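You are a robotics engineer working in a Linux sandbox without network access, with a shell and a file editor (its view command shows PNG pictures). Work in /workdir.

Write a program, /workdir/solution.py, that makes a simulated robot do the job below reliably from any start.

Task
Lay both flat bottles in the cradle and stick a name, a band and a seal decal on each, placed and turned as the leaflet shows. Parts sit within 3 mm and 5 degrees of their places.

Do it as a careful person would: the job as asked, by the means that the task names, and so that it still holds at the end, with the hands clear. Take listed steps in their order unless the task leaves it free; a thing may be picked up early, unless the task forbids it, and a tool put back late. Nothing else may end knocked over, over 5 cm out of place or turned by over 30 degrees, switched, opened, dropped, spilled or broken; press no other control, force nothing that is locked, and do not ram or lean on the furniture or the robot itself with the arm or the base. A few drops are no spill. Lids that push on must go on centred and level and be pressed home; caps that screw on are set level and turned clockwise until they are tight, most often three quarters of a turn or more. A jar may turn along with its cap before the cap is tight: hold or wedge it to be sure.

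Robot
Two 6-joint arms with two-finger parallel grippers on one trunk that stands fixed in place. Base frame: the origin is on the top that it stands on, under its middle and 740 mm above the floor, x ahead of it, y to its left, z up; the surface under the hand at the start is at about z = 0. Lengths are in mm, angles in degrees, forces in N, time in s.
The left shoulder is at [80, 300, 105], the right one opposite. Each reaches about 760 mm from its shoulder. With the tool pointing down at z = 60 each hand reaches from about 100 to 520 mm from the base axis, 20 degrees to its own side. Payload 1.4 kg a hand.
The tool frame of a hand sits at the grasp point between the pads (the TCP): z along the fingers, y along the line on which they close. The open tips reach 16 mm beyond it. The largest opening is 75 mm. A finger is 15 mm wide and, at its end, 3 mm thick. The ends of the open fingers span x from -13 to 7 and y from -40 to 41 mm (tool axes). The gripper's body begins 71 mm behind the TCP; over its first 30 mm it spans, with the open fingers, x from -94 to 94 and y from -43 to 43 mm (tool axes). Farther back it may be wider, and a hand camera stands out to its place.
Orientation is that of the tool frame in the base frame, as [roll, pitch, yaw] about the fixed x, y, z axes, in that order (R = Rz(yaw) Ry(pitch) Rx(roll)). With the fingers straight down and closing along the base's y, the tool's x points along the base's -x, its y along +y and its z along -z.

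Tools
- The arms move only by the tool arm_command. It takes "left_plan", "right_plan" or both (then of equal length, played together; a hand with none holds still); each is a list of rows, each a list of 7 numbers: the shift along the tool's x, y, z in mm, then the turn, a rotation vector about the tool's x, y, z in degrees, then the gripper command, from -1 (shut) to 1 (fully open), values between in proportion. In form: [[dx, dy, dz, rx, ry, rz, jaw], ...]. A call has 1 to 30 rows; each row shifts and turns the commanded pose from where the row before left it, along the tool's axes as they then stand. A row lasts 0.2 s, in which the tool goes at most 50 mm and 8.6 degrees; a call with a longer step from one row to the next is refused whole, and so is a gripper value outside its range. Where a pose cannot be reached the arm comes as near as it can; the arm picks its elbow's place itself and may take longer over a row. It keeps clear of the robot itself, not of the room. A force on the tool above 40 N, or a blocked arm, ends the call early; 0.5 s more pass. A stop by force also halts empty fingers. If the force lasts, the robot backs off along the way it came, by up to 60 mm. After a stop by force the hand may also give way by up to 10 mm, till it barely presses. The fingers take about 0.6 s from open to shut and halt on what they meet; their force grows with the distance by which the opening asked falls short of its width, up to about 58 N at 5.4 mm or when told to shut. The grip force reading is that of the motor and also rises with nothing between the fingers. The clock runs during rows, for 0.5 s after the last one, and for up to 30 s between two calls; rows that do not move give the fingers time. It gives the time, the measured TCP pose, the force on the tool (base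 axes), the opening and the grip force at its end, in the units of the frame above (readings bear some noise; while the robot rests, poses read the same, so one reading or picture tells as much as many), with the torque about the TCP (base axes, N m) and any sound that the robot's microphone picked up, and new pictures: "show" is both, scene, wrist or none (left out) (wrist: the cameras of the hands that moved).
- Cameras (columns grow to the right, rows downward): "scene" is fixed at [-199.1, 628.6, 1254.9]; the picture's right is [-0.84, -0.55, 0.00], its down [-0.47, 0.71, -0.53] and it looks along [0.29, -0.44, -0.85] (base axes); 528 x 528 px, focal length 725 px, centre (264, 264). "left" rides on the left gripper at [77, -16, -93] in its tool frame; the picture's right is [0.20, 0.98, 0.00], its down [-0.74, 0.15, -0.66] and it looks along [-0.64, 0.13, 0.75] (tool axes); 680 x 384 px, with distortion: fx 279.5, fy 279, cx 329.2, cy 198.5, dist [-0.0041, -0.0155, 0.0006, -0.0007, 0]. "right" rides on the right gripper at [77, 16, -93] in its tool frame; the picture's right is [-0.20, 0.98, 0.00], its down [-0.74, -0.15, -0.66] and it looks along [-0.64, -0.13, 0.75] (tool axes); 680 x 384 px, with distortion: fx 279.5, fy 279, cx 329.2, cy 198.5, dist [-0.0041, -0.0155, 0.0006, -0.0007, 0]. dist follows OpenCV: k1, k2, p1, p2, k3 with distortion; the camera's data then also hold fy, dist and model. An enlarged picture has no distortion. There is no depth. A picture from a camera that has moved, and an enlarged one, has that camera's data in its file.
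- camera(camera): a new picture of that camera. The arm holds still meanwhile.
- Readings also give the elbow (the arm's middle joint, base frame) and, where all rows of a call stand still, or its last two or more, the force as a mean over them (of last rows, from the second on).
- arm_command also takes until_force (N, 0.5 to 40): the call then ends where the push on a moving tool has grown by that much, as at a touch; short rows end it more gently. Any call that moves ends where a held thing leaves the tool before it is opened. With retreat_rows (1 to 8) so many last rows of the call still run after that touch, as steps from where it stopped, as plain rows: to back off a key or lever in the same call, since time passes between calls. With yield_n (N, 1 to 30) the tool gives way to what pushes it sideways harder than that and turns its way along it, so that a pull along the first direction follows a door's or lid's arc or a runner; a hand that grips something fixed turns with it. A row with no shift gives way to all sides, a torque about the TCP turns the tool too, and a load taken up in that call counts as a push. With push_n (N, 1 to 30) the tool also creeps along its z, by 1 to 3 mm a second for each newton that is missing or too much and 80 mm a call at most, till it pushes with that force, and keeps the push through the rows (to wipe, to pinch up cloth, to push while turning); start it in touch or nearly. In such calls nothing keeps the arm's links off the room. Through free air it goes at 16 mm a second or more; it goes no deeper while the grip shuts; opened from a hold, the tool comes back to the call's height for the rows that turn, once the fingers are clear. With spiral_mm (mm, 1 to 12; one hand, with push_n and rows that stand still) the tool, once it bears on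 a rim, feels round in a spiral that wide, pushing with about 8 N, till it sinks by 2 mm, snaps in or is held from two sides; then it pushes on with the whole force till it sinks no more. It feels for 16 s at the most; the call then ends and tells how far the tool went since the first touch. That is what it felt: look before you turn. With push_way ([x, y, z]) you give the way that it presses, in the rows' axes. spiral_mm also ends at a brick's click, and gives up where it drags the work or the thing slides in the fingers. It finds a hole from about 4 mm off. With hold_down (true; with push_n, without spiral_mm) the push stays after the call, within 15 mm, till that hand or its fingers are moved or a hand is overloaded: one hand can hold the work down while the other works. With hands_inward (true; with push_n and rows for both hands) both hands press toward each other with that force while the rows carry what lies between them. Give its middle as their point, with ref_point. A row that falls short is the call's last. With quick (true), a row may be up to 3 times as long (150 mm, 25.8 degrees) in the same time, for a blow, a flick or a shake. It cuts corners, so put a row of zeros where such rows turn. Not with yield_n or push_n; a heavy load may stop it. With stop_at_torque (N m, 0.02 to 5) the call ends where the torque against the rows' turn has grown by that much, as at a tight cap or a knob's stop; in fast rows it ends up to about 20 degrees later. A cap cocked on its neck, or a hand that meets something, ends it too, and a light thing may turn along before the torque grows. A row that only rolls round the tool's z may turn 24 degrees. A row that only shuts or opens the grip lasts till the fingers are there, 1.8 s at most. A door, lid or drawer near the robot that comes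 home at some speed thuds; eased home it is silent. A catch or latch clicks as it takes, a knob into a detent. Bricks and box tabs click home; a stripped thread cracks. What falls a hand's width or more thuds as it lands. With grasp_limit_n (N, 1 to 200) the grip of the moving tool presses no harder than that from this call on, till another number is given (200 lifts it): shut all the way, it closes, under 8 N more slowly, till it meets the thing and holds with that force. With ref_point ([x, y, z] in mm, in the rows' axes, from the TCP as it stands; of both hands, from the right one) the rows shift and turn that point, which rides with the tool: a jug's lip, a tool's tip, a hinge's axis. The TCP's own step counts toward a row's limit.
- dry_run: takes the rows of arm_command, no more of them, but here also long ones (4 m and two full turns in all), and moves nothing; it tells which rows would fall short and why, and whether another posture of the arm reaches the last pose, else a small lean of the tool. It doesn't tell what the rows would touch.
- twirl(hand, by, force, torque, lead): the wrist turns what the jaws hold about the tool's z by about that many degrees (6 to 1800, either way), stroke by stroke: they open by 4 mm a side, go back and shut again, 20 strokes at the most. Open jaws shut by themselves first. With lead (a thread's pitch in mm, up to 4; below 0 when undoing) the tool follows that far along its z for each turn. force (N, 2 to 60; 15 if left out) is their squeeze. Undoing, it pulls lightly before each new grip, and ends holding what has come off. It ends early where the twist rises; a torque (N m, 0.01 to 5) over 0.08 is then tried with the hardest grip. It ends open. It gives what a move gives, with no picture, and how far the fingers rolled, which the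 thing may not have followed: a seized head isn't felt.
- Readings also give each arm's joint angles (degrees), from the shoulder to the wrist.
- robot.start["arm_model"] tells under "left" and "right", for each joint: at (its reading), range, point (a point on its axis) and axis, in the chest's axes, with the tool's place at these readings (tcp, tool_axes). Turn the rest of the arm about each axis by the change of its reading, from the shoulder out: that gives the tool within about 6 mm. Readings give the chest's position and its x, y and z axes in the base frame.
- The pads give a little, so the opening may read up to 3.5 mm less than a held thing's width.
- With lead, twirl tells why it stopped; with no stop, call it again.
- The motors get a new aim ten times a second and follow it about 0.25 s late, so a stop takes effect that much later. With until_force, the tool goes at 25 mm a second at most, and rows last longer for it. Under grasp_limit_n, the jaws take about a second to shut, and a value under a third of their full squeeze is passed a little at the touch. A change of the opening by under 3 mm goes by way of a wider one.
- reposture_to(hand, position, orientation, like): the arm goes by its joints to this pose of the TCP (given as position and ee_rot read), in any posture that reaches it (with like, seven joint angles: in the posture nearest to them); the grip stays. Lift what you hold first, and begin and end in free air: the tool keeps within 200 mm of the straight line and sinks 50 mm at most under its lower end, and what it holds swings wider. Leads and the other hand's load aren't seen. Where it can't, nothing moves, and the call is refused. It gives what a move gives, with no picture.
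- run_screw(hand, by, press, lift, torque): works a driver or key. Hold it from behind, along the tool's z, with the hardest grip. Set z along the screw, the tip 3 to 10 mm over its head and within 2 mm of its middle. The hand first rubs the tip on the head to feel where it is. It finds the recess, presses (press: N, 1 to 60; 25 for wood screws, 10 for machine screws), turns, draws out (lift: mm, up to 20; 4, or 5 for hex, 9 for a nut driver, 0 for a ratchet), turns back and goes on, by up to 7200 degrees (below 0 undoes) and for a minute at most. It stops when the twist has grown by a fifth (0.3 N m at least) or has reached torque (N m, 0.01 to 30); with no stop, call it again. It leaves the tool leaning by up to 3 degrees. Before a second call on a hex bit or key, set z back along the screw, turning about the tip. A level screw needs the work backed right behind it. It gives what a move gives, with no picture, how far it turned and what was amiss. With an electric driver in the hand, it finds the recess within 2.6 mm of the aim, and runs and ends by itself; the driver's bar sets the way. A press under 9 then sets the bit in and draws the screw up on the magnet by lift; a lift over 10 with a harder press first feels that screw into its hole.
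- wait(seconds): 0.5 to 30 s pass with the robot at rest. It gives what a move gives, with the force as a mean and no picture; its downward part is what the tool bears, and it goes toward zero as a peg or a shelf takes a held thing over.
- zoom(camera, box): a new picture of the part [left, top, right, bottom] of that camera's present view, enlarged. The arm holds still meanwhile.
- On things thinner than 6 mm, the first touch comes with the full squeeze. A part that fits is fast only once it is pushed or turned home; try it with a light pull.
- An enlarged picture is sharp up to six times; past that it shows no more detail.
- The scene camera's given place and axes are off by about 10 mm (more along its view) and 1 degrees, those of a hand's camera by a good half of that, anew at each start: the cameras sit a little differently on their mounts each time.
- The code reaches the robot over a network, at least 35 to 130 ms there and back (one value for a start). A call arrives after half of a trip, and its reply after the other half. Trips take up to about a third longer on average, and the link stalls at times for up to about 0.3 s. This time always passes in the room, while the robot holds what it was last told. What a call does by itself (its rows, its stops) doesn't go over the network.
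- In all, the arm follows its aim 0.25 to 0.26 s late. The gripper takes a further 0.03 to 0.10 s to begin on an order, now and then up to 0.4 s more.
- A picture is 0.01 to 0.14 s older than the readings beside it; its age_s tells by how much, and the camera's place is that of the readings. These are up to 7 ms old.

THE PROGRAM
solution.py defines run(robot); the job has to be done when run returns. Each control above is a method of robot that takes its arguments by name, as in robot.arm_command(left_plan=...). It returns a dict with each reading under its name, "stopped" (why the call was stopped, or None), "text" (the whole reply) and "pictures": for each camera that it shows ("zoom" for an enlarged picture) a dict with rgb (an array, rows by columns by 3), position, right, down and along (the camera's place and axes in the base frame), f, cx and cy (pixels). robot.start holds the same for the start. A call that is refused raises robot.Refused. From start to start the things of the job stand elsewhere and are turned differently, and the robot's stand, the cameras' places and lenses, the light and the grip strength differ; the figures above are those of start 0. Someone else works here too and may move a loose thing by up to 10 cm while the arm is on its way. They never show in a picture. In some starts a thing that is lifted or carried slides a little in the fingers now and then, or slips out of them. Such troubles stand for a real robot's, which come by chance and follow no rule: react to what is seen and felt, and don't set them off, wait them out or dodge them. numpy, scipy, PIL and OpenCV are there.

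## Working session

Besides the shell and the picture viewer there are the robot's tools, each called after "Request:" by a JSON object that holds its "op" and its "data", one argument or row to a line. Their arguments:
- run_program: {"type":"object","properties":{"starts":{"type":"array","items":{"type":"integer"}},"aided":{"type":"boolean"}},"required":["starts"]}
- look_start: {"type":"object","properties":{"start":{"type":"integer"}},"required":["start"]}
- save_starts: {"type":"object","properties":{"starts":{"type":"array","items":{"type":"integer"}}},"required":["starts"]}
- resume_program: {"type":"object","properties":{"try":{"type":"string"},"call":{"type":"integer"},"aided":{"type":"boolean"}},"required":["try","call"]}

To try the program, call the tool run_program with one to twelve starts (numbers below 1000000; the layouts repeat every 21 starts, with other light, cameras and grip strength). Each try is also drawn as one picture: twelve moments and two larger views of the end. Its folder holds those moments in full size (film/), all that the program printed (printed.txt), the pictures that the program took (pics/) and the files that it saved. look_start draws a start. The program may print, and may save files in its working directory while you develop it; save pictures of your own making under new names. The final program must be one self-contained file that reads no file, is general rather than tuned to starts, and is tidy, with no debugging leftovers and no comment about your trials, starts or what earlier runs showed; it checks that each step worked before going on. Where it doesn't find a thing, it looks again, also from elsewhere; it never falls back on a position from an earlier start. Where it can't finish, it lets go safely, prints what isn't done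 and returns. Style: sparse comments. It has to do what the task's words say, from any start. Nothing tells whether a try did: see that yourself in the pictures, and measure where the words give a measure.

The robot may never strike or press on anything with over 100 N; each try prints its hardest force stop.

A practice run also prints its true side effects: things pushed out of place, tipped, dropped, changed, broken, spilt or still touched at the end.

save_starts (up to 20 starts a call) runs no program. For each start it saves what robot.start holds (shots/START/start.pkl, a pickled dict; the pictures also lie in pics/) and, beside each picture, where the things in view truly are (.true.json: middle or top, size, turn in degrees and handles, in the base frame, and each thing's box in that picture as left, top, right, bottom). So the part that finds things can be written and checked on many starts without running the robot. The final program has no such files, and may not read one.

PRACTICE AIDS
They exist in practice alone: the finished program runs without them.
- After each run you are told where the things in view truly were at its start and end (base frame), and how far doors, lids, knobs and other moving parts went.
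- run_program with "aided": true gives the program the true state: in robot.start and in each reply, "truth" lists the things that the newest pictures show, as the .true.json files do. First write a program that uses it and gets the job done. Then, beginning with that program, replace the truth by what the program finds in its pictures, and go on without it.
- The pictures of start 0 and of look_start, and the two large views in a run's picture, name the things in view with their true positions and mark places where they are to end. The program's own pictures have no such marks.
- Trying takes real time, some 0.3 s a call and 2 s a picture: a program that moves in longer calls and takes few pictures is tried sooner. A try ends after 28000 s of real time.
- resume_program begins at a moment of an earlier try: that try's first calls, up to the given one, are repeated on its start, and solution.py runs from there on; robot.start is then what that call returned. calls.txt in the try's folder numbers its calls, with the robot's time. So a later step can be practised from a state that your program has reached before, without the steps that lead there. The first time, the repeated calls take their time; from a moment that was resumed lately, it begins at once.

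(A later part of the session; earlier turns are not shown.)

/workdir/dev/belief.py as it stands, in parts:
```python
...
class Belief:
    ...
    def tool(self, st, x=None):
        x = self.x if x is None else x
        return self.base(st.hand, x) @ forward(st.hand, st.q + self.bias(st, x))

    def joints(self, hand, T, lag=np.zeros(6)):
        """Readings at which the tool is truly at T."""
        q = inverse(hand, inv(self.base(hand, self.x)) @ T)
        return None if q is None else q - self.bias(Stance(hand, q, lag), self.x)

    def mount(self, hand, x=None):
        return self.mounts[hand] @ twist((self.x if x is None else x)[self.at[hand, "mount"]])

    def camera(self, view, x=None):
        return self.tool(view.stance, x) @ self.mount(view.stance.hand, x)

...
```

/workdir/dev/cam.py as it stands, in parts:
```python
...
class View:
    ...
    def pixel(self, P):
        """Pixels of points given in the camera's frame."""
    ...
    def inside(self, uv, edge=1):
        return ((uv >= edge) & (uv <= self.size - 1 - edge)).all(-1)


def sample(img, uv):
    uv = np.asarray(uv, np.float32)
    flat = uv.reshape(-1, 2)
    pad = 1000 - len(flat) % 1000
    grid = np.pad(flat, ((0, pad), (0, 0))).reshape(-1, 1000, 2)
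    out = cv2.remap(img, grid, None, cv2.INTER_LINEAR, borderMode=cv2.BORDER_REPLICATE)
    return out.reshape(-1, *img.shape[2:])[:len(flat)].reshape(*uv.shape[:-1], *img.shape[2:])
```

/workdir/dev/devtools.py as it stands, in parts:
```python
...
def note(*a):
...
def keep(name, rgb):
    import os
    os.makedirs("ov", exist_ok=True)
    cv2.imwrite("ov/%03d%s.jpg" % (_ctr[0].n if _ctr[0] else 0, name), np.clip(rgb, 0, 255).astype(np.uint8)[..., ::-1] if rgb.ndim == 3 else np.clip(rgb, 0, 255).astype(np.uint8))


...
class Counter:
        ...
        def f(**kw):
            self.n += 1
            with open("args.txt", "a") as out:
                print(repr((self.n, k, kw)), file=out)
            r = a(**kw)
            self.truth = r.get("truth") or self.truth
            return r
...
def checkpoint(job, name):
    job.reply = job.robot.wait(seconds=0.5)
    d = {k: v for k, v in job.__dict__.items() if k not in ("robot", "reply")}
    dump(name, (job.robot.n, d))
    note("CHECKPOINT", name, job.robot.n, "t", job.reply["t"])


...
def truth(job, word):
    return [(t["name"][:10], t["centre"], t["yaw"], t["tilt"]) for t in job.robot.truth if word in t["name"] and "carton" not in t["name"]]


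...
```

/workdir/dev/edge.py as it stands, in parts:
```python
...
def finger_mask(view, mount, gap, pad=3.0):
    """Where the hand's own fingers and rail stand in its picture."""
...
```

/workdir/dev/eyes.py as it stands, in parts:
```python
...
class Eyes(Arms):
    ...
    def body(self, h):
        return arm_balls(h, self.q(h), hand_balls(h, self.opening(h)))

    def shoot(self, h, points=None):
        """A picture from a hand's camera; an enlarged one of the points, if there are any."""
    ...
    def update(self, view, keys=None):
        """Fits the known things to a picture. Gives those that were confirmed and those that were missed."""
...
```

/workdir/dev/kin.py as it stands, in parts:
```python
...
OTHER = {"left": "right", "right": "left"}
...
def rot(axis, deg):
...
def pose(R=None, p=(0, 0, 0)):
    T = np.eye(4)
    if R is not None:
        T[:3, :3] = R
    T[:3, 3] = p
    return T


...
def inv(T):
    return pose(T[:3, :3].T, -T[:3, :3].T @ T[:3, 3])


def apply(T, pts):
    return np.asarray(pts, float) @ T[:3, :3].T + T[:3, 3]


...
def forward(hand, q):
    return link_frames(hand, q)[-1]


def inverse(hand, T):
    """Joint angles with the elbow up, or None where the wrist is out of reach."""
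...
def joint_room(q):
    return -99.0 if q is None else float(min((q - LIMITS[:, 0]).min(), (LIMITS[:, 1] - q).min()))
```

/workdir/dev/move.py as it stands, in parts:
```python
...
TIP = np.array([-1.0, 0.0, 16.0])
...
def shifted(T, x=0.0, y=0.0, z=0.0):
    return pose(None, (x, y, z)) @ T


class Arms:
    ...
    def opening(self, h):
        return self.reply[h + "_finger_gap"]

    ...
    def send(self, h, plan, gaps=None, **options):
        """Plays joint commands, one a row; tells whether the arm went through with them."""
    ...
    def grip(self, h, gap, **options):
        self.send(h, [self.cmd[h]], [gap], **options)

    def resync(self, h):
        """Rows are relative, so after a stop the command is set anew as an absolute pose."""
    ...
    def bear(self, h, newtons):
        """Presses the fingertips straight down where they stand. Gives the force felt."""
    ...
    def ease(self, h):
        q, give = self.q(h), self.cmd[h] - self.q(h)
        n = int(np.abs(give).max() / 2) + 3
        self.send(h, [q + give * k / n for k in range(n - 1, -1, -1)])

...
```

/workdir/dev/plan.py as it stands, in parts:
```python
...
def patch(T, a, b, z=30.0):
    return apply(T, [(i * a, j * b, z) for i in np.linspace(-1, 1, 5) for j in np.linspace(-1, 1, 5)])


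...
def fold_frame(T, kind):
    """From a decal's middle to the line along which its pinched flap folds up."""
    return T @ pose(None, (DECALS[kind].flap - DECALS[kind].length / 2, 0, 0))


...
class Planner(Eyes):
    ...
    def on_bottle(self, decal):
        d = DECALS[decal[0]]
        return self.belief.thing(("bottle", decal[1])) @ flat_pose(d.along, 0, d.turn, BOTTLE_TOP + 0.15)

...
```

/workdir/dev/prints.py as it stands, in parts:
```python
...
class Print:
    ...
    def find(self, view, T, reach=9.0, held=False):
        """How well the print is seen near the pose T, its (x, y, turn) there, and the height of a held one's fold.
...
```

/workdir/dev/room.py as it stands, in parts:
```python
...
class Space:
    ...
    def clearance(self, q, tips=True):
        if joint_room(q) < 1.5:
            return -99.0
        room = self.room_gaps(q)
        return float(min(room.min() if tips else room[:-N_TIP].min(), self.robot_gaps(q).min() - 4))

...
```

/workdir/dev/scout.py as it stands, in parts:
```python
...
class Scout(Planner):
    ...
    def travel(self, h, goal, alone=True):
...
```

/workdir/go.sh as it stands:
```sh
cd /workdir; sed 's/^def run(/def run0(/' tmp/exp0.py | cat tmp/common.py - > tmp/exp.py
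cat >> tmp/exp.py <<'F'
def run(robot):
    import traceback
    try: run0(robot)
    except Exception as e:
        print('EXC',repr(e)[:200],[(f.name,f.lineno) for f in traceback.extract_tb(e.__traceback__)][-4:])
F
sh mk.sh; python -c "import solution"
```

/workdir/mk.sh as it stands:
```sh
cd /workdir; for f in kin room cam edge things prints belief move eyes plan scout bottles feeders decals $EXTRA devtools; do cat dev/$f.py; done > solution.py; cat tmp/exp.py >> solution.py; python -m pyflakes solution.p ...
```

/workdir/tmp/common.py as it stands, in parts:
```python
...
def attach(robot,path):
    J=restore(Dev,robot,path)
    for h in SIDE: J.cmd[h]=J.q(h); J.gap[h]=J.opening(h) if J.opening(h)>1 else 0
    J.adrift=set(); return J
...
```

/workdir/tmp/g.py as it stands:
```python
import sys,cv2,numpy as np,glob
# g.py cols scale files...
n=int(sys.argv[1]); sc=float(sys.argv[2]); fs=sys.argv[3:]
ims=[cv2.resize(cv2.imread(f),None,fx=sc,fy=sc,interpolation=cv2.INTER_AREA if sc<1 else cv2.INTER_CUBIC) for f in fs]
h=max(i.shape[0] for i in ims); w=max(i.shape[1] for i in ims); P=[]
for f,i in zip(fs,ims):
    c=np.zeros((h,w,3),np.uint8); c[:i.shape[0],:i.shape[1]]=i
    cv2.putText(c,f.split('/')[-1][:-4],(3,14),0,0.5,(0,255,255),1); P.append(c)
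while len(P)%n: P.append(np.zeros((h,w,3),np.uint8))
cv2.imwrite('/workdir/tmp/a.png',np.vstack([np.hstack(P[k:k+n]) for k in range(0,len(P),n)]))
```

View /workdir/tmp/a.png

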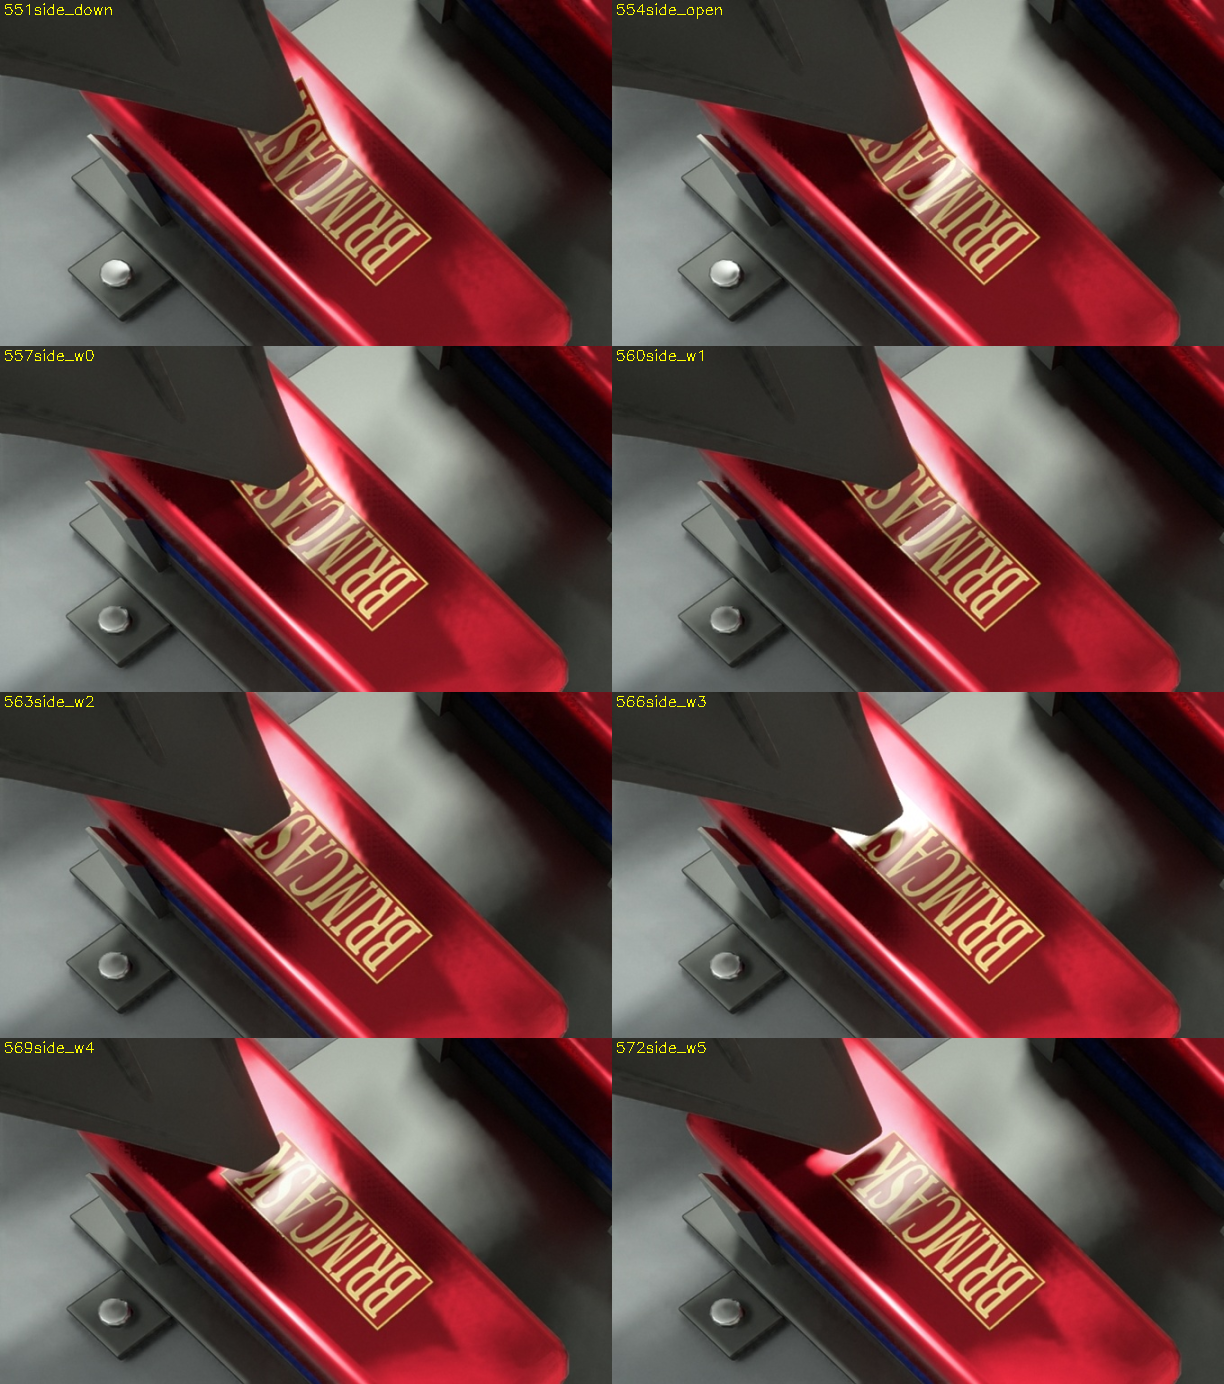

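```bash
cd /workdir; cat >> tmp/common.py <<'E'

def side_view(J,h,point,dirs,dist=120,margin=20):
    eye=OTHER[h]; mount=J.belief.mount(eye); rng=np.random.default_rng(2); opts=[]
    space=J.space(eye,other=J.body(h)+(0,0,0,22)); mask=finger_mask(J.lens[eye],mount,J.gap[eye],4)
    for _ in range(9000):
        d0=np.array(dirs[rng.integers(len(dirs))],float); d0/=np.linalg.norm(d0)
        d=d0+rng.normal(0,0.25,3); d/=np.linalg.norm(d); far=rng.uniform(0.9,1.8)
        x=np.cross(-d,(0,0,1)); x/=np.linalg.norm(x); D=np.c_[x,np.cross(-d,x),-d]
        R=D@rot('z',rng.uniform(0,360))@rot('x',rng.uniform(-28,10))@rot('y',rng.uniform(-35,35))
        C=pose(R,point+d*far*dist); q=inverse(eye,C@inv(mount))
        if joint_room(q)>4:
            uv=J.lens[eye].pixel(apply(inv(C),point+np.array([(i,j,k) for i in (-20,20) for j in (-10,10) for k in (0,20)])))
            if (J.lens[eye].inside(uv,10)&(sample(mask,uv)<0.5)).all(): opts.append((math.degrees(math.acos(d@d0))+20*far,C))
    for c,C in sorted(opts,key=lambda o:o[0]):
        q=J.belief.joints(eye,C@inv(mount))
        if joint_room(q)>3 and space.clearance(q)>margin:
            note('side view',c,C[:3,3]-point); J.travel(eye,q,False); J.update(J.shoot(eye)); return
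    note('no side view')
def side(J,tag,decal,h,a=34):
    v=J.shoot(OTHER[h],patch(J.on_bottle(decal)@pose(None,(-6,0,0)),a,12,6)); keep('side_'+tag,v.rgb)
    t=truth(J,decal[0]); p=J.tool(h)[:3,3]; t=min(t,key=lambda x:np.linalg.norm(np.array(x[1])-p)) if t else None
    F=fold_frame(J.on_bottle(decal),decal[0]); f=J.prints[decal].find(v,inv(J.belief.camera(v))@J.on_bottle(decal),held=True,reach=12)
    note('side',tag,t and (np.array(t[1]).astype(int).tolist(),t[2],t[3]),'gap',J.opening(h),'tip',apply(inv(F)@J.tool(h),TIP).round(1),'seen',round(f[0],2),f[1],round(f[2],1))
E
cat > tmp/exp0.py <<'E'
def run(robot):
    J=attach(robot,'/workdir/runs/061_start11/nameright.pkl'); J.robot.n=549
    decal=('name','right'); h='left'
    J.resync('right'); J.resync('left')
    F=fold_frame(J.on_bottle(decal),'name')
    side_view(J,h,F[:3,3],[(0.1,-1,0.15)],110)
    checkpoint(J,'side')
    side(J,'down',decal,h)
    for g in (4,8,12,16,20,25,30):
        J.grip(h,g); side(J,'g%d'%g,decal,h)
E
sh go.sh
```

```text
(no output)
```

Request:
{"op": "resume_program", "data": {
  "try": "061_start11",
  "call": 549,
  "aided": true
}}

```text
start 11: the program ran to its end; ended at 1000 s after 20 calls; force stops 0; side effects: none; picture: runs/063_start11/film.png
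truly, at the start (base frame, mm): flat red bottle middle [135.0, 467.0, 17.0], turned -93.0 degrees; band decal middle [240.0, 317.0, 75.0], turned 17.0 degrees; name decal middle [257.0, 280.0, 75.0], turned -73.0 degrees; blue seal decal middle [265.0, 235.0, 75.0], turned 17.0 degrees; flat red bottle middle [297.0, -353.0, 17.0], turned -57.0 degrees; band decal middle [163.0, -134.0, 75.0], turned -9.0 degrees; name decal middle [163.0, -175.0, 75.0], turned -99.0 degrees; green seal decal middle [149.0, -219.0, 75.0], turned -9.0 degrees; decal feeder middle [289.0, 286.0, 38.0], turned -73.0 degrees; name decal carton middle [560.0, -290.0, 35.0], turned -87.0 degrees; decal feeder middle [194.0, -183.0, 38.0], turned -99.0 degrees; seal decal carton middle [550.0, -465.0, 35.0], turned -95.0 degrees; decal squeegee middle [315.0, 40.0, 30.0], turned -90.0 degrees; leaflet middle [488.0, 77.0, 133.0], turned -86.0 degrees
truly, at the end (base frame, mm): flat red bottle middle [167.0, 108.0, 43.0], turned -90.0 degrees; band decal middle [273.0, 331.0, 75.0], turned -1.0 degrees; name decal middle [147.0, 109.0, 60.0], turned -90.0 degrees; blue seal decal middle [272.0, 245.0, 75.0], turned -1.0 degrees; flat red bottle middle [167.0, -28.0, 43.0], turned -90.0 degrees; band decal middle [285.0, -186.0, 75.0], turned -38.0 degrees; name decal middle [153.0, -28.0, 61.0], turned -90.0 degrees; decal squeegee middle [315.0, 40.0, 30.0], turned -90.0 degrees; decal feeder middle [288.0, -245.0, 38.0], turned -128.0 degrees; leaflet middle [488.0, 77.0, 133.0], turned -86.0 degrees; decal feeder middle [311.0, 287.0, 38.0], turned -91.0 degrees; name decal carton middle [560.0, -290.0, 35.0], turned -87.0 degrees
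```

```bash
cd /workdir; d=$(ls -d runs/* | tail -1); cat $d/log.txt | grep -v fit | cut -c1-200; python tmp/g.py 2 0.9 $(ls $d/ov/*side_* | head -8)
```

```text
551 side view 54.88609596491172 [  19.92 -163.09   91.6 ]
554 CHECKPOINT side 554 t 989.7
555 side down ([153, -28, 69], -90.0, 2) gap 0.0 tip [-4.2 -0.1 10.3] seen 0.94 [ 1.96 -0.68 -0.12] 0.2
557 side g4 ([155, -28, 69], -91.0, 14) gap 3.8 tip [-3.7  0.3 10.6] seen 0.86 [ 6.61  0.06 -1.23] 4.9
559 side g8 ([154, -28, 68], -90.0, 17) gap 8.0 tip [-3.5  0.2 10.8] seen 0.74 [ 6.75  0.33 -1.53] 4.2
561 side g12 ([154, -28, 67], -90.0, 15) gap 11.9 tip [-3.6  0.1 10.8] seen 0.85 [ 6.82  0.19 -1.3 ] 5.3
563 side g16 ([153, -28, 66], -90.0, 12) gap 16.1 tip [-4.1  0.  10.8] seen 0.87 [ 6.47 -0.28 -1.  ] 4.3
565 side g20 ([153, -28, 64], -90.0, 8) gap 19.9 tip [-4.1 -0.  10.8] seen 0.87 [ 6.48 -0.35 -0.85] 3.1
567 side g25 ([153, -28, 61], -90.0, 0) gap 24.8 tip [-4.1 -0.  10.8] seen 0.87 [ 6.46 -0.4  -0.65] 0.2
569 side g30 ([153, -28, 61], -90.0, 0) gap 30.1 tip [-4.2 -0.4 11. ] seen 0.87 [ 6.48 -0.36 -0.66] 0.2
```

View /workdir/tmp/a.png

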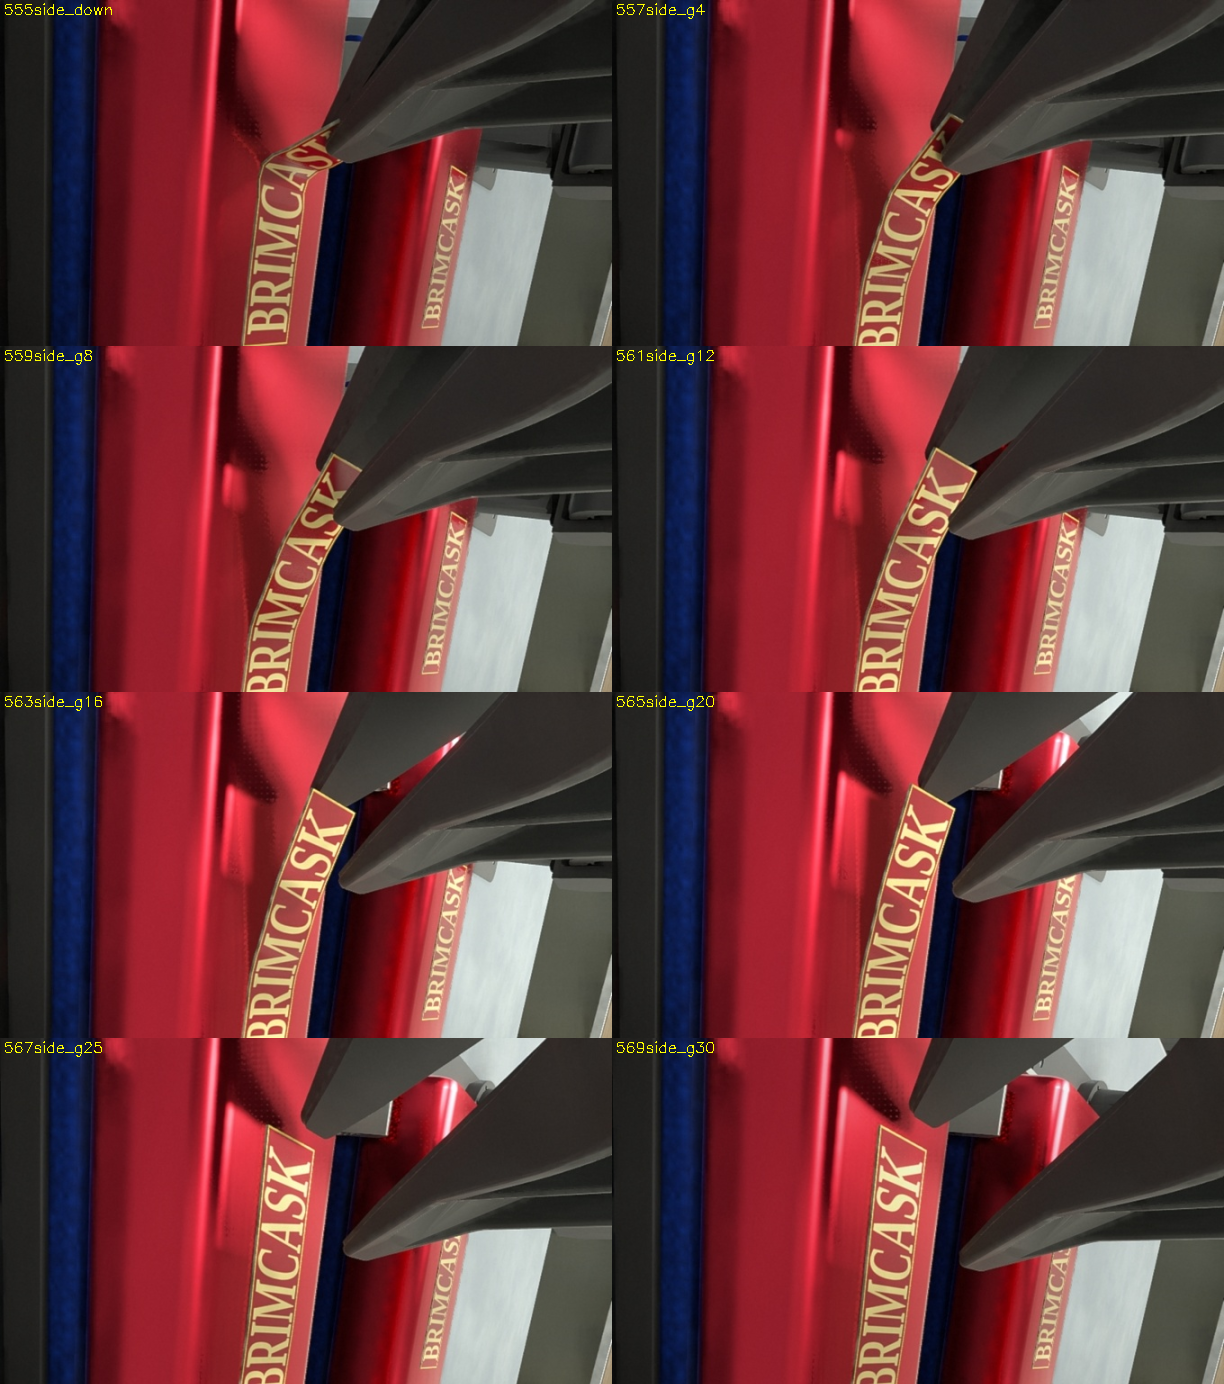

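```bash
cd /workdir; cat > tmp/exp0.py <<'E'
def run(robot):
    J=attach(robot,'/workdir/runs/061_start11/nameright.pkl'); J.robot.n=549
    decal=('name','right'); h='left'
    J.resync('right')
    F=fold_frame(J.on_bottle(decal),'name')
    side_view(J,h,F[:3,3],[(0.1,-1,0.15)],110)
    checkpoint(J,'side')
    side(J,'down',decal,h)
    for g in (4,8,12,16,20,25,30):
        J.grip(h,g); side(J,'g%d'%g,decal,h)
E
sh go.sh; cat > tmp/v.sh <<'E'
cd /workdir; d=$(ls -d runs/* | tail -1); grep -v " fit\|settle" $d/log.txt | cut -c1-200; cat $d/printed.txt; python tmp/g.py ${1:-3} ${2:-0.6} $(ls $d/ov/*side_* | head -${3:-12})
E
```

```text
(no output)
```

Request:
{"op": "resume_program", "data": {
  "try": "061_start11",
  "call": 549,
  "aided": true
}}

```text
start 11: the program ran to its end; ended at 998 s after 19 calls; force stops 0; side effects: dc name is still touched; picture: runs/064_start11/film.png
truly, at the start (base frame, mm): flat red bottle middle [135.0, 467.0, 17.0], turned -93.0 degrees; band decal middle [240.0, 317.0, 75.0], turned 17.0 degrees; name decal middle [257.0, 280.0, 75.0], turned -73.0 degrees; blue seal decal middle [265.0, 235.0, 75.0], turned 17.0 degrees; flat red bottle middle [297.0, -353.0, 17.0], turned -57.0 degrees; band decal middle [163.0, -134.0, 75.0], turned -9.0 degrees; name decal middle [163.0, -175.0, 75.0], turned -99.0 degrees; green seal decal middle [149.0, -219.0, 75.0], turned -9.0 degrees; decal feeder middle [289.0, 286.0, 38.0], turned -73.0 degrees; name decal carton middle [560.0, -290.0, 35.0], turned -87.0 degrees; decal feeder middle [194.0, -183.0, 38.0], turned -99.0 degrees; seal decal carton middle [550.0, -465.0, 35.0], turned -95.0 degrees; decal squeegee middle [315.0, 40.0, 30.0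], turned -90.0 degrees; leaflet middle [488.0, 77.0, 133.0], turned -86.0 degrees
truly, at the end (base frame, mm): flat red bottle middle [167.0, 108.0, 43.0], turned -90.0 degrees; band decal middle [273.0, 331.0, 75.0], turned -1.0 degrees; name decal middle [147.0, 109.0, 60.0], turned -90.0 degrees; blue seal decal middle [272.0, 245.0, 75.0], turned -1.0 degrees; flat red bottle middle [167.0, -28.0, 43.0], turned -90.0 degrees; band decal middle [285.0, -186.0, 75.0], turned -38.0 degrees; name decal middle [148.0, -28.0, 63.0], turned -90.0 degrees; decal squeegee middle [315.0, 40.0, 30.0], turned -90.0 degrees; decal feeder middle [288.0, -245.0, 38.0], turned -128.0 degrees; leaflet middle [488.0, 77.0, 133.0], turned -86.0 degrees; decal feeder middle [311.0, 287.0, 38.0], turned -91.0 degrees; name decal carton middle [560.0, -290.0, 35.0], turned -87.0 degrees
```

```bash
sh /workdir/tmp/v.sh
```

```text
550 side view 54.88609596491172 [  19.92 -163.09   91.6 ]
553 CHECKPOINT side 553 t 989.1
554 side down ([153, -28, 69], -90.0, 0) gap 0.0 tip [-5.7 -0.6  9.4] seen 0.95 [ 1.91 -0.65 -0.16] -0.3
556 side g4 ([153, -28, 69], -90.0, 0) gap 3.8 tip [-4.4 -0.6 10. ] seen 0.93 [ 2.59 -0.09 -0.26] -0.1
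558 side g8 ([152, -28, 68], -90.0, 2) gap 8.0 tip [-5.  -0.7  9.6] seen 0.93 [ 2.62 -0.02 -0.31] 0.4
560 side g12 ([151, -28, 68], -90.0, 4) gap 11.9 tip [-5.1 -0.6  9.5] seen 0.93 [ 2.58 -0.05 -0.41] 1.3
562 side g16 ([150, -28, 67], -90.0, 10) gap 16.1 tip [-5.2 -0.9  9.4] seen 0.93 [ 2.7   0.02 -0.64] 3.4
564 side g20 ([149, -28, 66], -90.0, 13) gap 19.9 tip [-5.  -0.6  9.3] seen 0.92 [ 2.57  0.19 -0.6 ] 4.5
566 side g25 ([149, -28, 65], -90.0, 9) gap 24.8 tip [-5.  -0.6  9.3] seen 0.94 [ 2.55  0.22 -0.49] 3.1
568 side g30 ([148, -28, 63], -90.0, 5) gap 30.1 tip [-5.1 -0.6  9.2] seen 0.94 [ 2.47  0.22 -0.34] 1.6
```

View /workdir/tmp/a.png

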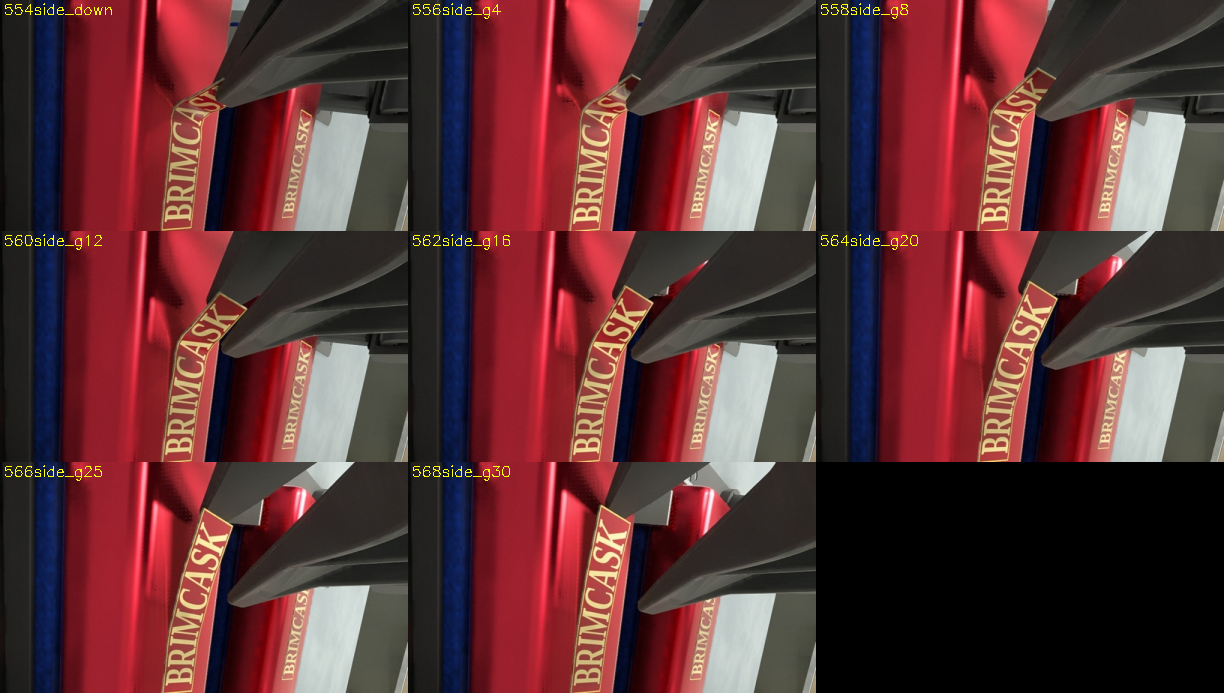

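```bash
cd /workdir; cat >> tmp/common.py <<'E'
def step(J,decal,h,d,n,tag='',pic=True):
    F=fold_frame(J.on_bottle(decal),decal[0])
    for k in range(n):
        T=shifted(forward(h,J.cmd[h]),*(F[:3,:3]@np.array(d,float))); q=inverse(h,T); J.send(h,[(q+J.cmd[h])/2,q,q,q])
        if pic: side(J,'%s%d'%(tag,k),decal,h); note('      F',(F[:3,:3].T@J.reply[h+'_ft_force']).round(1))
E
cat > tmp/exp0.py <<'E'
def run(robot):
    J=attach(robot,'/workdir/runs/064_start11/side.pkl')
    decal=('name','right'); h='left'
    step(J,decal,h,(-1.5,0,0),12,'back')
E
sh go.sh
```

```text
(no output)
```

Request:
{"op": "resume_program", "data": {
  "try": "064_start11",
  "call": 553,
  "aided": true
}}

```text
start 11: the program ran to its end; ended at 1011 s after 24 calls; force stops 0; side effects: dc name is still touched; picture: runs/065_start11/film.png
truly, at the start (base frame, mm): flat red bottle middle [135.0, 467.0, 17.0], turned -93.0 degrees; band decal middle [240.0, 317.0, 75.0], turned 17.0 degrees; name decal middle [257.0, 280.0, 75.0], turned -73.0 degrees; blue seal decal middle [265.0, 235.0, 75.0], turned 17.0 degrees; flat red bottle middle [297.0, -353.0, 17.0], turned -57.0 degrees; band decal middle [163.0, -134.0, 75.0], turned -9.0 degrees; name decal middle [163.0, -175.0, 75.0], turned -99.0 degrees; green seal decal middle [149.0, -219.0, 75.0], turned -9.0 degrees; decal feeder middle [289.0, 286.0, 38.0], turned -73.0 degrees; name decal carton middle [560.0, -290.0, 35.0], turned -87.0 degrees; decal feeder middle [194.0, -183.0, 38.0], turned -99.0 degrees; seal decal carton middle [550.0, -465.0, 35.0], turned -95.0 degrees; decal squeegee middle [315.0, 40.0, 30.0], turned -90.0 degrees; leaflet middle [488.0, 77.0, 133.0],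 turned -86.0 degrees
truly, at the end (base frame, mm): flat red bottle middle [167.0, 108.0, 43.0], turned -90.0 degrees; band decal middle [273.0, 331.0, 75.0], turned -1.0 degrees; name decal middle [147.0, 109.0, 60.0], turned -90.0 degrees; blue seal decal middle [272.0, 245.0, 75.0], turned -1.0 degrees; flat red bottle middle [167.0, -28.0, 43.0], turned -90.0 degrees; band decal middle [285.0, -186.0, 75.0], turned -38.0 degrees; name decal middle [145.0, -30.0, 69.0], turned -90.0 degrees; decal squeegee middle [315.0, 40.0, 30.0], turned -90.0 degrees; decal feeder middle [288.0, -245.0, 38.0], turned -128.0 degrees; leaflet middle [488.0, 77.0, 133.0], turned -86.0 degrees; decal feeder middle [311.0, 287.0, 38.0], turned -91.0 degrees; name decal carton middle [560.0, -290.0, 35.0], turned -87.0 degrees
```

```bash
sh /workdir/tmp/v.sh
```

```text
555 side back0 ([153, -28, 69], -90.0, 0) gap 0.0 tip [-5.1 -0.5  9.5] seen 0.95 [ 2.12 -0.69 -0.16] -0.3
555       F [0.8 0.1 1.4]
557 side back1 ([152, -28, 69], -90.0, 0) gap 0.0 tip [-5.3 -0.5  9.7] seen 0.95 [ 1.78 -0.8  -0.1 ] -0.3
557       F [2.  0.2 0.4]
559 side back2 ([152, -28, 69], -90.0, 0) gap 0.0 tip [-5.6 -0.5  9.9] seen 0.95 [ 1.74 -0.89 -0.11] -0.3
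559       F [1.1 0.7 1. ]
561 side back3 ([152, -28, 69], -90.0, 1) gap 0.0 tip [-6.  -0.7 10. ] seen 0.95 [ 1.72 -0.87 -0.1 ] 0.1
561       F [ 2.3 -0.3 -0.3]
563 side back4 ([152, -28, 69], -90.0, 1) gap 0.0 tip [-6.  -0.7 10.1] seen 0.95 [ 1.67 -0.83 -0.06] -0.1
563       F [2.1 0.5 0.5]
565 side back5 ([152, -28, 69], -90.0, 1) gap 0.0 tip [-6.2 -0.5 10. ] seen 0.95 [ 1.42 -1.32 -0.06] 0.0
565       F [2.  0.2 0. ]
567 side back6 ([152, -28, 69], -90.0, 2) gap 0.0 tip [-6.3 -0.4 10.6] seen 0.95 [ 1.43 -1.36 -0.12] 0.4
567       F [ 3.   0.9 -0.3]
569 side back7 ([148, -29, 69], -90.0, 0) gap 0.0 tip [-9.5 -0.9  9.4] seen 0.95 [-2.01 -2.08 -0.39] -0.3
569       F [2.  1.3 0.2]
571 side back8 ([148, -29, 69], -90.0, 0) gap 0.0 tip [-9.6 -0.7  9.5] seen 0.95 [-1.98 -1.78 -0.3 ] -0.3
571       F [ 2.7  1.2 -0.4]
573 side back9 ([148, -29, 69], -90.0, 0) gap 0.0 tip [-9.7 -0.7  9.6] seen 0.95 [-2.15 -1.8  -0.24] -0.3
573       F [1.1 1.7 1.4]
575 side back10 ([145, -30, 69], -90.0, 0) gap 0.0 tip [-12.4  -1.    9.9] seen 0.94 [-4.88 -1.83 -0.27] -0.3
575       F [ 0.5  1.2 -0.1]
577 side back11 ([145, -30, 69], -90.0, 0) gap 0.0 tip [-12.9  -1.2   9.5] seen 0.95 [-5.08 -1.82 -0.2 ] -0.3
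577       F [ 3.1  1.4 -0.7]
```

```bash
cd /workdir; cat > tmp/exp0.py <<'E'
def run(robot):
    J=attach(robot,'/workdir/runs/064_start11/side.pkl')
    decal=('name','right'); h='left'
    J.resync(h); side(J,'sync',decal,h)
    J.bear(h,8); side(J,'bear',decal,h)
    J.ease(h); side(J,'ease',decal,h)
    step(J,decal,h,(-3,0,0),9,'back')
E
sh go.sh
```

```text
(no output)
```

Request:
{"op": "resume_program", "data": {
  "try": "064_start11",
  "call": 553,
  "aided": true
}}

```text
start 11: the program ran to its end; ended at 1011 s after 24 calls; force stops 0; side effects: dc name is still touched; picture: runs/066_start11/film.png
truly, at the start (base frame, mm): flat red bottle middle [135.0, 467.0, 17.0], turned -93.0 degrees; band decal middle [240.0, 317.0, 75.0], turned 17.0 degrees; name decal middle [257.0, 280.0, 75.0], turned -73.0 degrees; blue seal decal middle [265.0, 235.0, 75.0], turned 17.0 degrees; flat red bottle middle [297.0, -353.0, 17.0], turned -57.0 degrees; band decal middle [163.0, -134.0, 75.0], turned -9.0 degrees; name decal middle [163.0, -175.0, 75.0], turned -99.0 degrees; green seal decal middle [149.0, -219.0, 75.0], turned -9.0 degrees; decal feeder middle [289.0, 286.0, 38.0], turned -73.0 degrees; name decal carton middle [560.0, -290.0, 35.0], turned -87.0 degrees; decal feeder middle [194.0, -183.0, 38.0], turned -99.0 degrees; seal decal carton middle [550.0, -465.0, 35.0], turned -95.0 degrees; decal squeegee middle [315.0, 40.0, 30.0], turned -90.0 degrees; leaflet middle [488.0, 77.0, 133.0], turned -86.0 degrees
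truly, at the end (base frame, mm): flat red bottle middle [167.0, 108.0, 43.0], turned -90.0 degrees; band decal middle [273.0, 331.0, 75.0], turned -1.0 degrees; name decal middle [147.0, 109.0, 60.0], turned -90.0 degrees; blue seal decal middle [272.0, 245.0, 75.0], turned -1.0 degrees; flat red bottle middle [167.0, -28.0, 43.0], turned -90.0 degrees; band decal middle [285.0, -186.0, 75.0], turned -38.0 degrees; name decal middle [130.0, -30.0, 69.0], turned -90.0 degrees; decal squeegee middle [315.0, 40.0, 30.0], turned -90.0 degrees; decal feeder middle [288.0, -245.0, 38.0], turned -128.0 degrees; leaflet middle [488.0, 77.0, 133.0], turned -86.0 degrees; decal feeder middle [311.0, 287.0, 38.0], turned -91.0 degrees; name decal carton middle [560.0, -290.0, 35.0], turned -87.0 degrees
```

```bash
sh /workdir/tmp/v.sh
```

```text
555 side sync ([153, -28, 69], -90.0, 0) gap 0.0 tip [-4.6  0.5 10.1] seen 0.95 [ 2.31 -0.64 -0.25] -0.3
556   bear [0.7, 0.7, 8.5] [-1.5 -0.5 -2.2 -0.1  0.5  0.2]
557 side bear ([153, -28, 69], -90.0, 0) gap 0.0 tip [-6.4 -0.2  8.4] seen 0.94 [ 2.28 -0.69 -0.17] -0.3
559 side ease ([153, -28, 69], -90.0, 0) gap 0.0 tip [-4.8  0.7  9.9] seen 0.95 [ 2.24 -0.62 -0.18] -0.3
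561 side back0 ([153, -28, 69], -90.0, 0) gap 0.0 tip [-4.8  0.2  9.9] seen 0.95 [ 2.29 -0.58 -0.23] -0.3
561       F [0.8 0.6 0.1]
563 side back1 ([152, -28, 69], -90.0, 0) gap 0.0 tip [-5.5  0.2  9.8] seen 0.95 [ 1.84 -0.6  -0.  ] -0.3
563       F [2. 1. 0.]
565 side back2 ([151, -28, 69], -90.0, 3) gap 0.0 tip [-5.8  0.1 10.7] seen 0.96 [ 0.86 -1.32 -0.08] 0.6
565       F [ 0.8  1.  -0.5]
567 side back3 ([145, -29, 69], -90.0, 1) gap 0.0 tip [-12.6  -0.9  10.2] seen 0.95 [-5.59 -2.21 -0.2 ] -0.2
567       F [ 0.9  1.3 -0.2]
569 side back4 ([145, -29, 69], -90.0, 2) gap 0.0 tip [-12.8  -0.7  10.6] seen 0.95 [-5.65 -2.16 -0.11] 0.3
569       F [2.8 1.1 0. ]
571 side back5 ([139, -30, 69], -90.0, 2) gap 0.0 tip [-18.5  -1.4  10.9] seen 0.95 [-11.58  -2.57  -0.28] 0.2
571       F [ 1.1  0.6 -0.6]
573 side back6 ([139, -30, 70], -90.0, 3) gap 0.0 tip [-18.7  -1.3  11.2] seen 0.95 [-11.67  -2.    -0.11] 0.7
573       F [ 1.8  1.1 -1.2]
575 side back7 ([139, -30, 69], -90.0, 2) gap 0.0 tip [-18.8  -1.2  10.9] seen 0.95 [-11.73  -2.     0.07] 0.5
575       F [ 3.2  0.7 -0.9]
577 side back8 ([130, -30, 69], -90.0, 1) gap 0.0 tip [-26.8  -1.3  10.5] seen 0.31 [ 6.97 -2.22  0.77] 0.1
577       F [0.7 1.7 0. ]
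```

View /workdir/tmp/a.png

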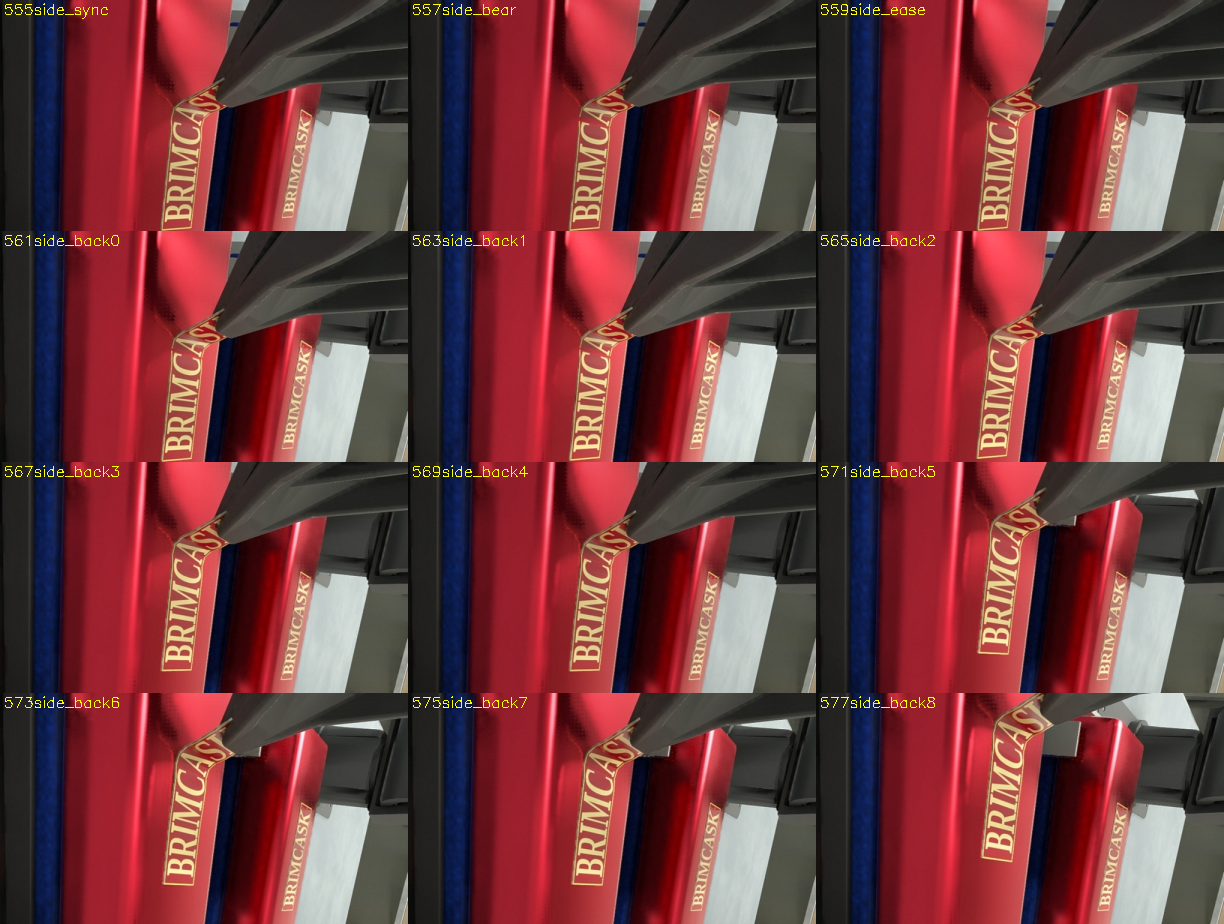

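```bash
cd /workdir; cat >> tmp/common.py <<'E'
def variant():
    n=int(open('/workdir/tmp/variant').read()); open('/workdir/tmp/variant','w').write(str(n+1)); note('VARIANT',n); return n
E
cat > tmp/exp0.py <<'E'
def run(robot):
    J=attach(robot,'/workdir/runs/063_start11/side.pkl')
    decal=('name','right'); h='left'; v=variant()
    if v==0: J.grip(h,4)
    if v==1: J.grip(h,10)
    if v==2: J.bear(h,3); side(J,'bear',decal,h); J.grip(h,4)
    if v==3: J.grip(h,0,grasp_limit_n=1); side(J,'weak',decal,h); note(J.reply['left_gripper_force']); J.grip(h,4)
    if v==4: J.bear(h,6); J.ease(h); side(J,'eased',decal,h); J.grip(h,4)
    if v==5:
        for g in (0.3,0.6,1,2): J.grip(h,g); side(J,'g',decal,h); note(J.reply['left_gripper_force'])
    side(J,'open',decal,h)
E
sh go.sh; echo 0 > tmp/variant; cat > tmp/w.sh <<'E'
cd /workdir; for d in $(ls -d runs/* | tail -${1:-1}); do grep -v " fit\|settle" $d/log.txt | cut -c1-200; cat $d/printed.txt; done
E
```

```text
(no output)
```

Request:
{"op": "resume_program", "data": {
  "try": "063_start11",
  "call": 554,
  "aided": true
}}

```text
start 11: the program ran to its end; ended at 991 s after 2 calls; force stops 0; side effects: dc name is still touched; picture: runs/067_start11/film.png
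truly, at the start (base frame, mm): flat red bottle middle [135.0, 467.0, 17.0], turned -93.0 degrees; band decal middle [240.0, 317.0, 75.0], turned 17.0 degrees; name decal middle [257.0, 280.0, 75.0], turned -73.0 degrees; blue seal decal middle [265.0, 235.0, 75.0], turned 17.0 degrees; flat red bottle middle [297.0, -353.0, 17.0], turned -57.0 degrees; band decal middle [163.0, -134.0, 75.0], turned -9.0 degrees; name decal middle [163.0, -175.0, 75.0], turned -99.0 degrees; green seal decal middle [149.0, -219.0, 75.0], turned -9.0 degrees; decal feeder middle [289.0, 286.0, 38.0], turned -73.0 degrees; name decal carton middle [560.0, -290.0, 35.0], turned -87.0 degrees; decal feeder middle [194.0, -183.0, 38.0], turned -99.0 degrees; seal decal carton middle [550.0, -465.0, 35.0], turned -95.0 degrees; decal squeegee middle [315.0, 40.0, 30.0], turned -90.0 degrees; leaflet middle [488.0, 77.0, 133.0], turned -86.0 degrees
truly, at the end (base frame, mm): flat red bottle middle [167.0, 108.0, 43.0], turned -90.0 degrees; band decal middle [273.0, 331.0, 75.0], turned -1.0 degrees; name decal middle [147.0, 109.0, 60.0], turned -90.0 degrees; blue seal decal middle [272.0, 245.0, 75.0], turned -1.0 degrees; flat red bottle middle [167.0, -28.0, 43.0], turned -90.0 degrees; band decal middle [285.0, -186.0, 75.0], turned -38.0 degrees; name decal middle [155.0, -28.0, 69.0], turned -91.0 degrees; decal squeegee middle [315.0, 40.0, 30.0], turned -90.0 degrees; decal feeder middle [288.0, -245.0, 38.0], turned -128.0 degrees; leaflet middle [488.0, 77.0, 133.0], turned -86.0 degrees; decal feeder middle [311.0, 287.0, 38.0], turned -91.0 degrees; name decal carton middle [560.0, -290.0, 35.0], turned -87.0 degrees
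```

```bash
sh /workdir/tmp/w.sh 1; cat /workdir/tmp/variant
```

```text
554 VARIANT 0
556 side open ([155, -28, 69], -91.0, 14) gap 3.8 tip [-4.   0.5 10.7] seen 0.86 [ 6.91  0.31 -1.33] 4.9
1
```

Request:
{"op": "resume_program", "data": {
  "try": "063_start11",
  "call": 554
}}

```text
start 11: the program ran to its end; ended at 991 s after 2 calls; force stops 0; side effects: none; picture: runs/068_start11/film.png
truly, at the start (base frame, mm): flat red bottle middle [135.0, 467.0, 17.0], turned -93.0 degrees; band decal middle [240.0, 317.0, 75.0], turned 17.0 degrees; name decal middle [257.0, 280.0, 75.0], turned -73.0 degrees; blue seal decal middle [265.0, 235.0, 75.0], turned 17.0 degrees; flat red bottle middle [297.0, -353.0, 17.0], turned -57.0 degrees; band decal middle [163.0, -134.0, 75.0], turned -9.0 degrees; name decal middle [163.0, -175.0, 75.0], turned -99.0 degrees; green seal decal middle [149.0, -219.0, 75.0], turned -9.0 degrees; decal feeder middle [289.0, 286.0, 38.0], turned -73.0 degrees; name decal carton middle [560.0, -290.0, 35.0], turned -87.0 degrees; decal feeder middle [194.0, -183.0, 38.0], turned -99.0 degrees; seal decal carton middle [550.0, -465.0, 35.0], turned -95.0 degrees; decal squeegee middle [315.0, 40.0, 30.0], turned -90.0 degrees; leaflet middle [488.0, 77.0, 133.0], turned -86.0 degrees
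truly, at the end (base frame, mm): flat red bottle middle [167.0, 108.0, 43.0], turned -90.0 degrees; band decal middle [273.0, 331.0, 75.0], turned -1.0 degrees; name decal middle [147.0, 109.0, 60.0], turned -90.0 degrees; blue seal decal middle [272.0, 245.0, 75.0], turned -1.0 degrees; flat red bottle middle [167.0, -28.0, 43.0], turned -90.0 degrees; name decal middle [156.0, -29.0, 67.0], turned -91.0 degrees; decal squeegee middle [315.0, 40.0, 30.0], turned -90.0 degrees; decal feeder middle [288.0, -245.0, 38.0], turned -128.0 degrees; leaflet middle [488.0, 77.0, 133.0], turned -86.0 degrees; decal feeder middle [311.0, 287.0, 38.0], turned -91.0 degrees; name decal carton middle [560.0, -290.0, 35.0], turned -87.0 degrees
```

Request:
{"op": "resume_program", "data": {
  "try": "063_start11",
  "call": 554,
  "aided": true
}}

```text
start 11: the program ran to its end; ended at 993 s after 4 calls; force stops 0; side effects: dc name is still touched; picture: runs/069_start11/film.png
truly, at the start (base frame, mm): flat red bottle middle [135.0, 467.0, 17.0], turned -93.0 degrees; band decal middle [240.0, 317.0, 75.0], turned 17.0 degrees; name decal middle [257.0, 280.0, 75.0], turned -73.0 degrees; blue seal decal middle [265.0, 235.0, 75.0], turned 17.0 degrees; flat red bottle middle [297.0, -353.0, 17.0], turned -57.0 degrees; band decal middle [163.0, -134.0, 75.0], turned -9.0 degrees; name decal middle [163.0, -175.0, 75.0], turned -99.0 degrees; green seal decal middle [149.0, -219.0, 75.0], turned -9.0 degrees; decal feeder middle [289.0, 286.0, 38.0], turned -73.0 degrees; name decal carton middle [560.0, -290.0, 35.0], turned -87.0 degrees; decal feeder middle [194.0, -183.0, 38.0], turned -99.0 degrees; seal decal carton middle [550.0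, -465.0, 35.0], turned -95.0 degrees; decal squeegee middle [315.0, 40.0, 30.0], turned -90.0 degrees; leaflet middle [488.0, 77.0, 133.0], turned -86.0 degrees
truly, at the end (base frame, mm): flat red bottle middle [167.0, 108.0, 43.0], turned -90.0 degrees; band decal middle [273.0, 331.0, 75.0], turned -1.0 degrees; name decal middle [147.0, 109.0, 60.0], turned -90.0 degrees; blue seal decal middle [272.0, 245.0, 75.0], turned -1.0 degrees; flat red bottle middle [168.0, -28.0, 43.0], turned -90.0 degrees; name decal middle [151.0, -28.0, 67.0], turned -90.0 degrees; decal squeegee middle [315.0, 40.0, 30.0], turned -90.0 degrees; decal feeder middle [288.0, -245.0, 38.0], turned -128.0 degrees; leaflet middle [488.0, 77.0, 133.0], turned -86.0 degrees; decal feeder middle [311.0, 287.0, 38.0], turned -91.0 degrees; name decal carton middle [560.0, -290.0, 35.0], turned -87.0 degrees
```

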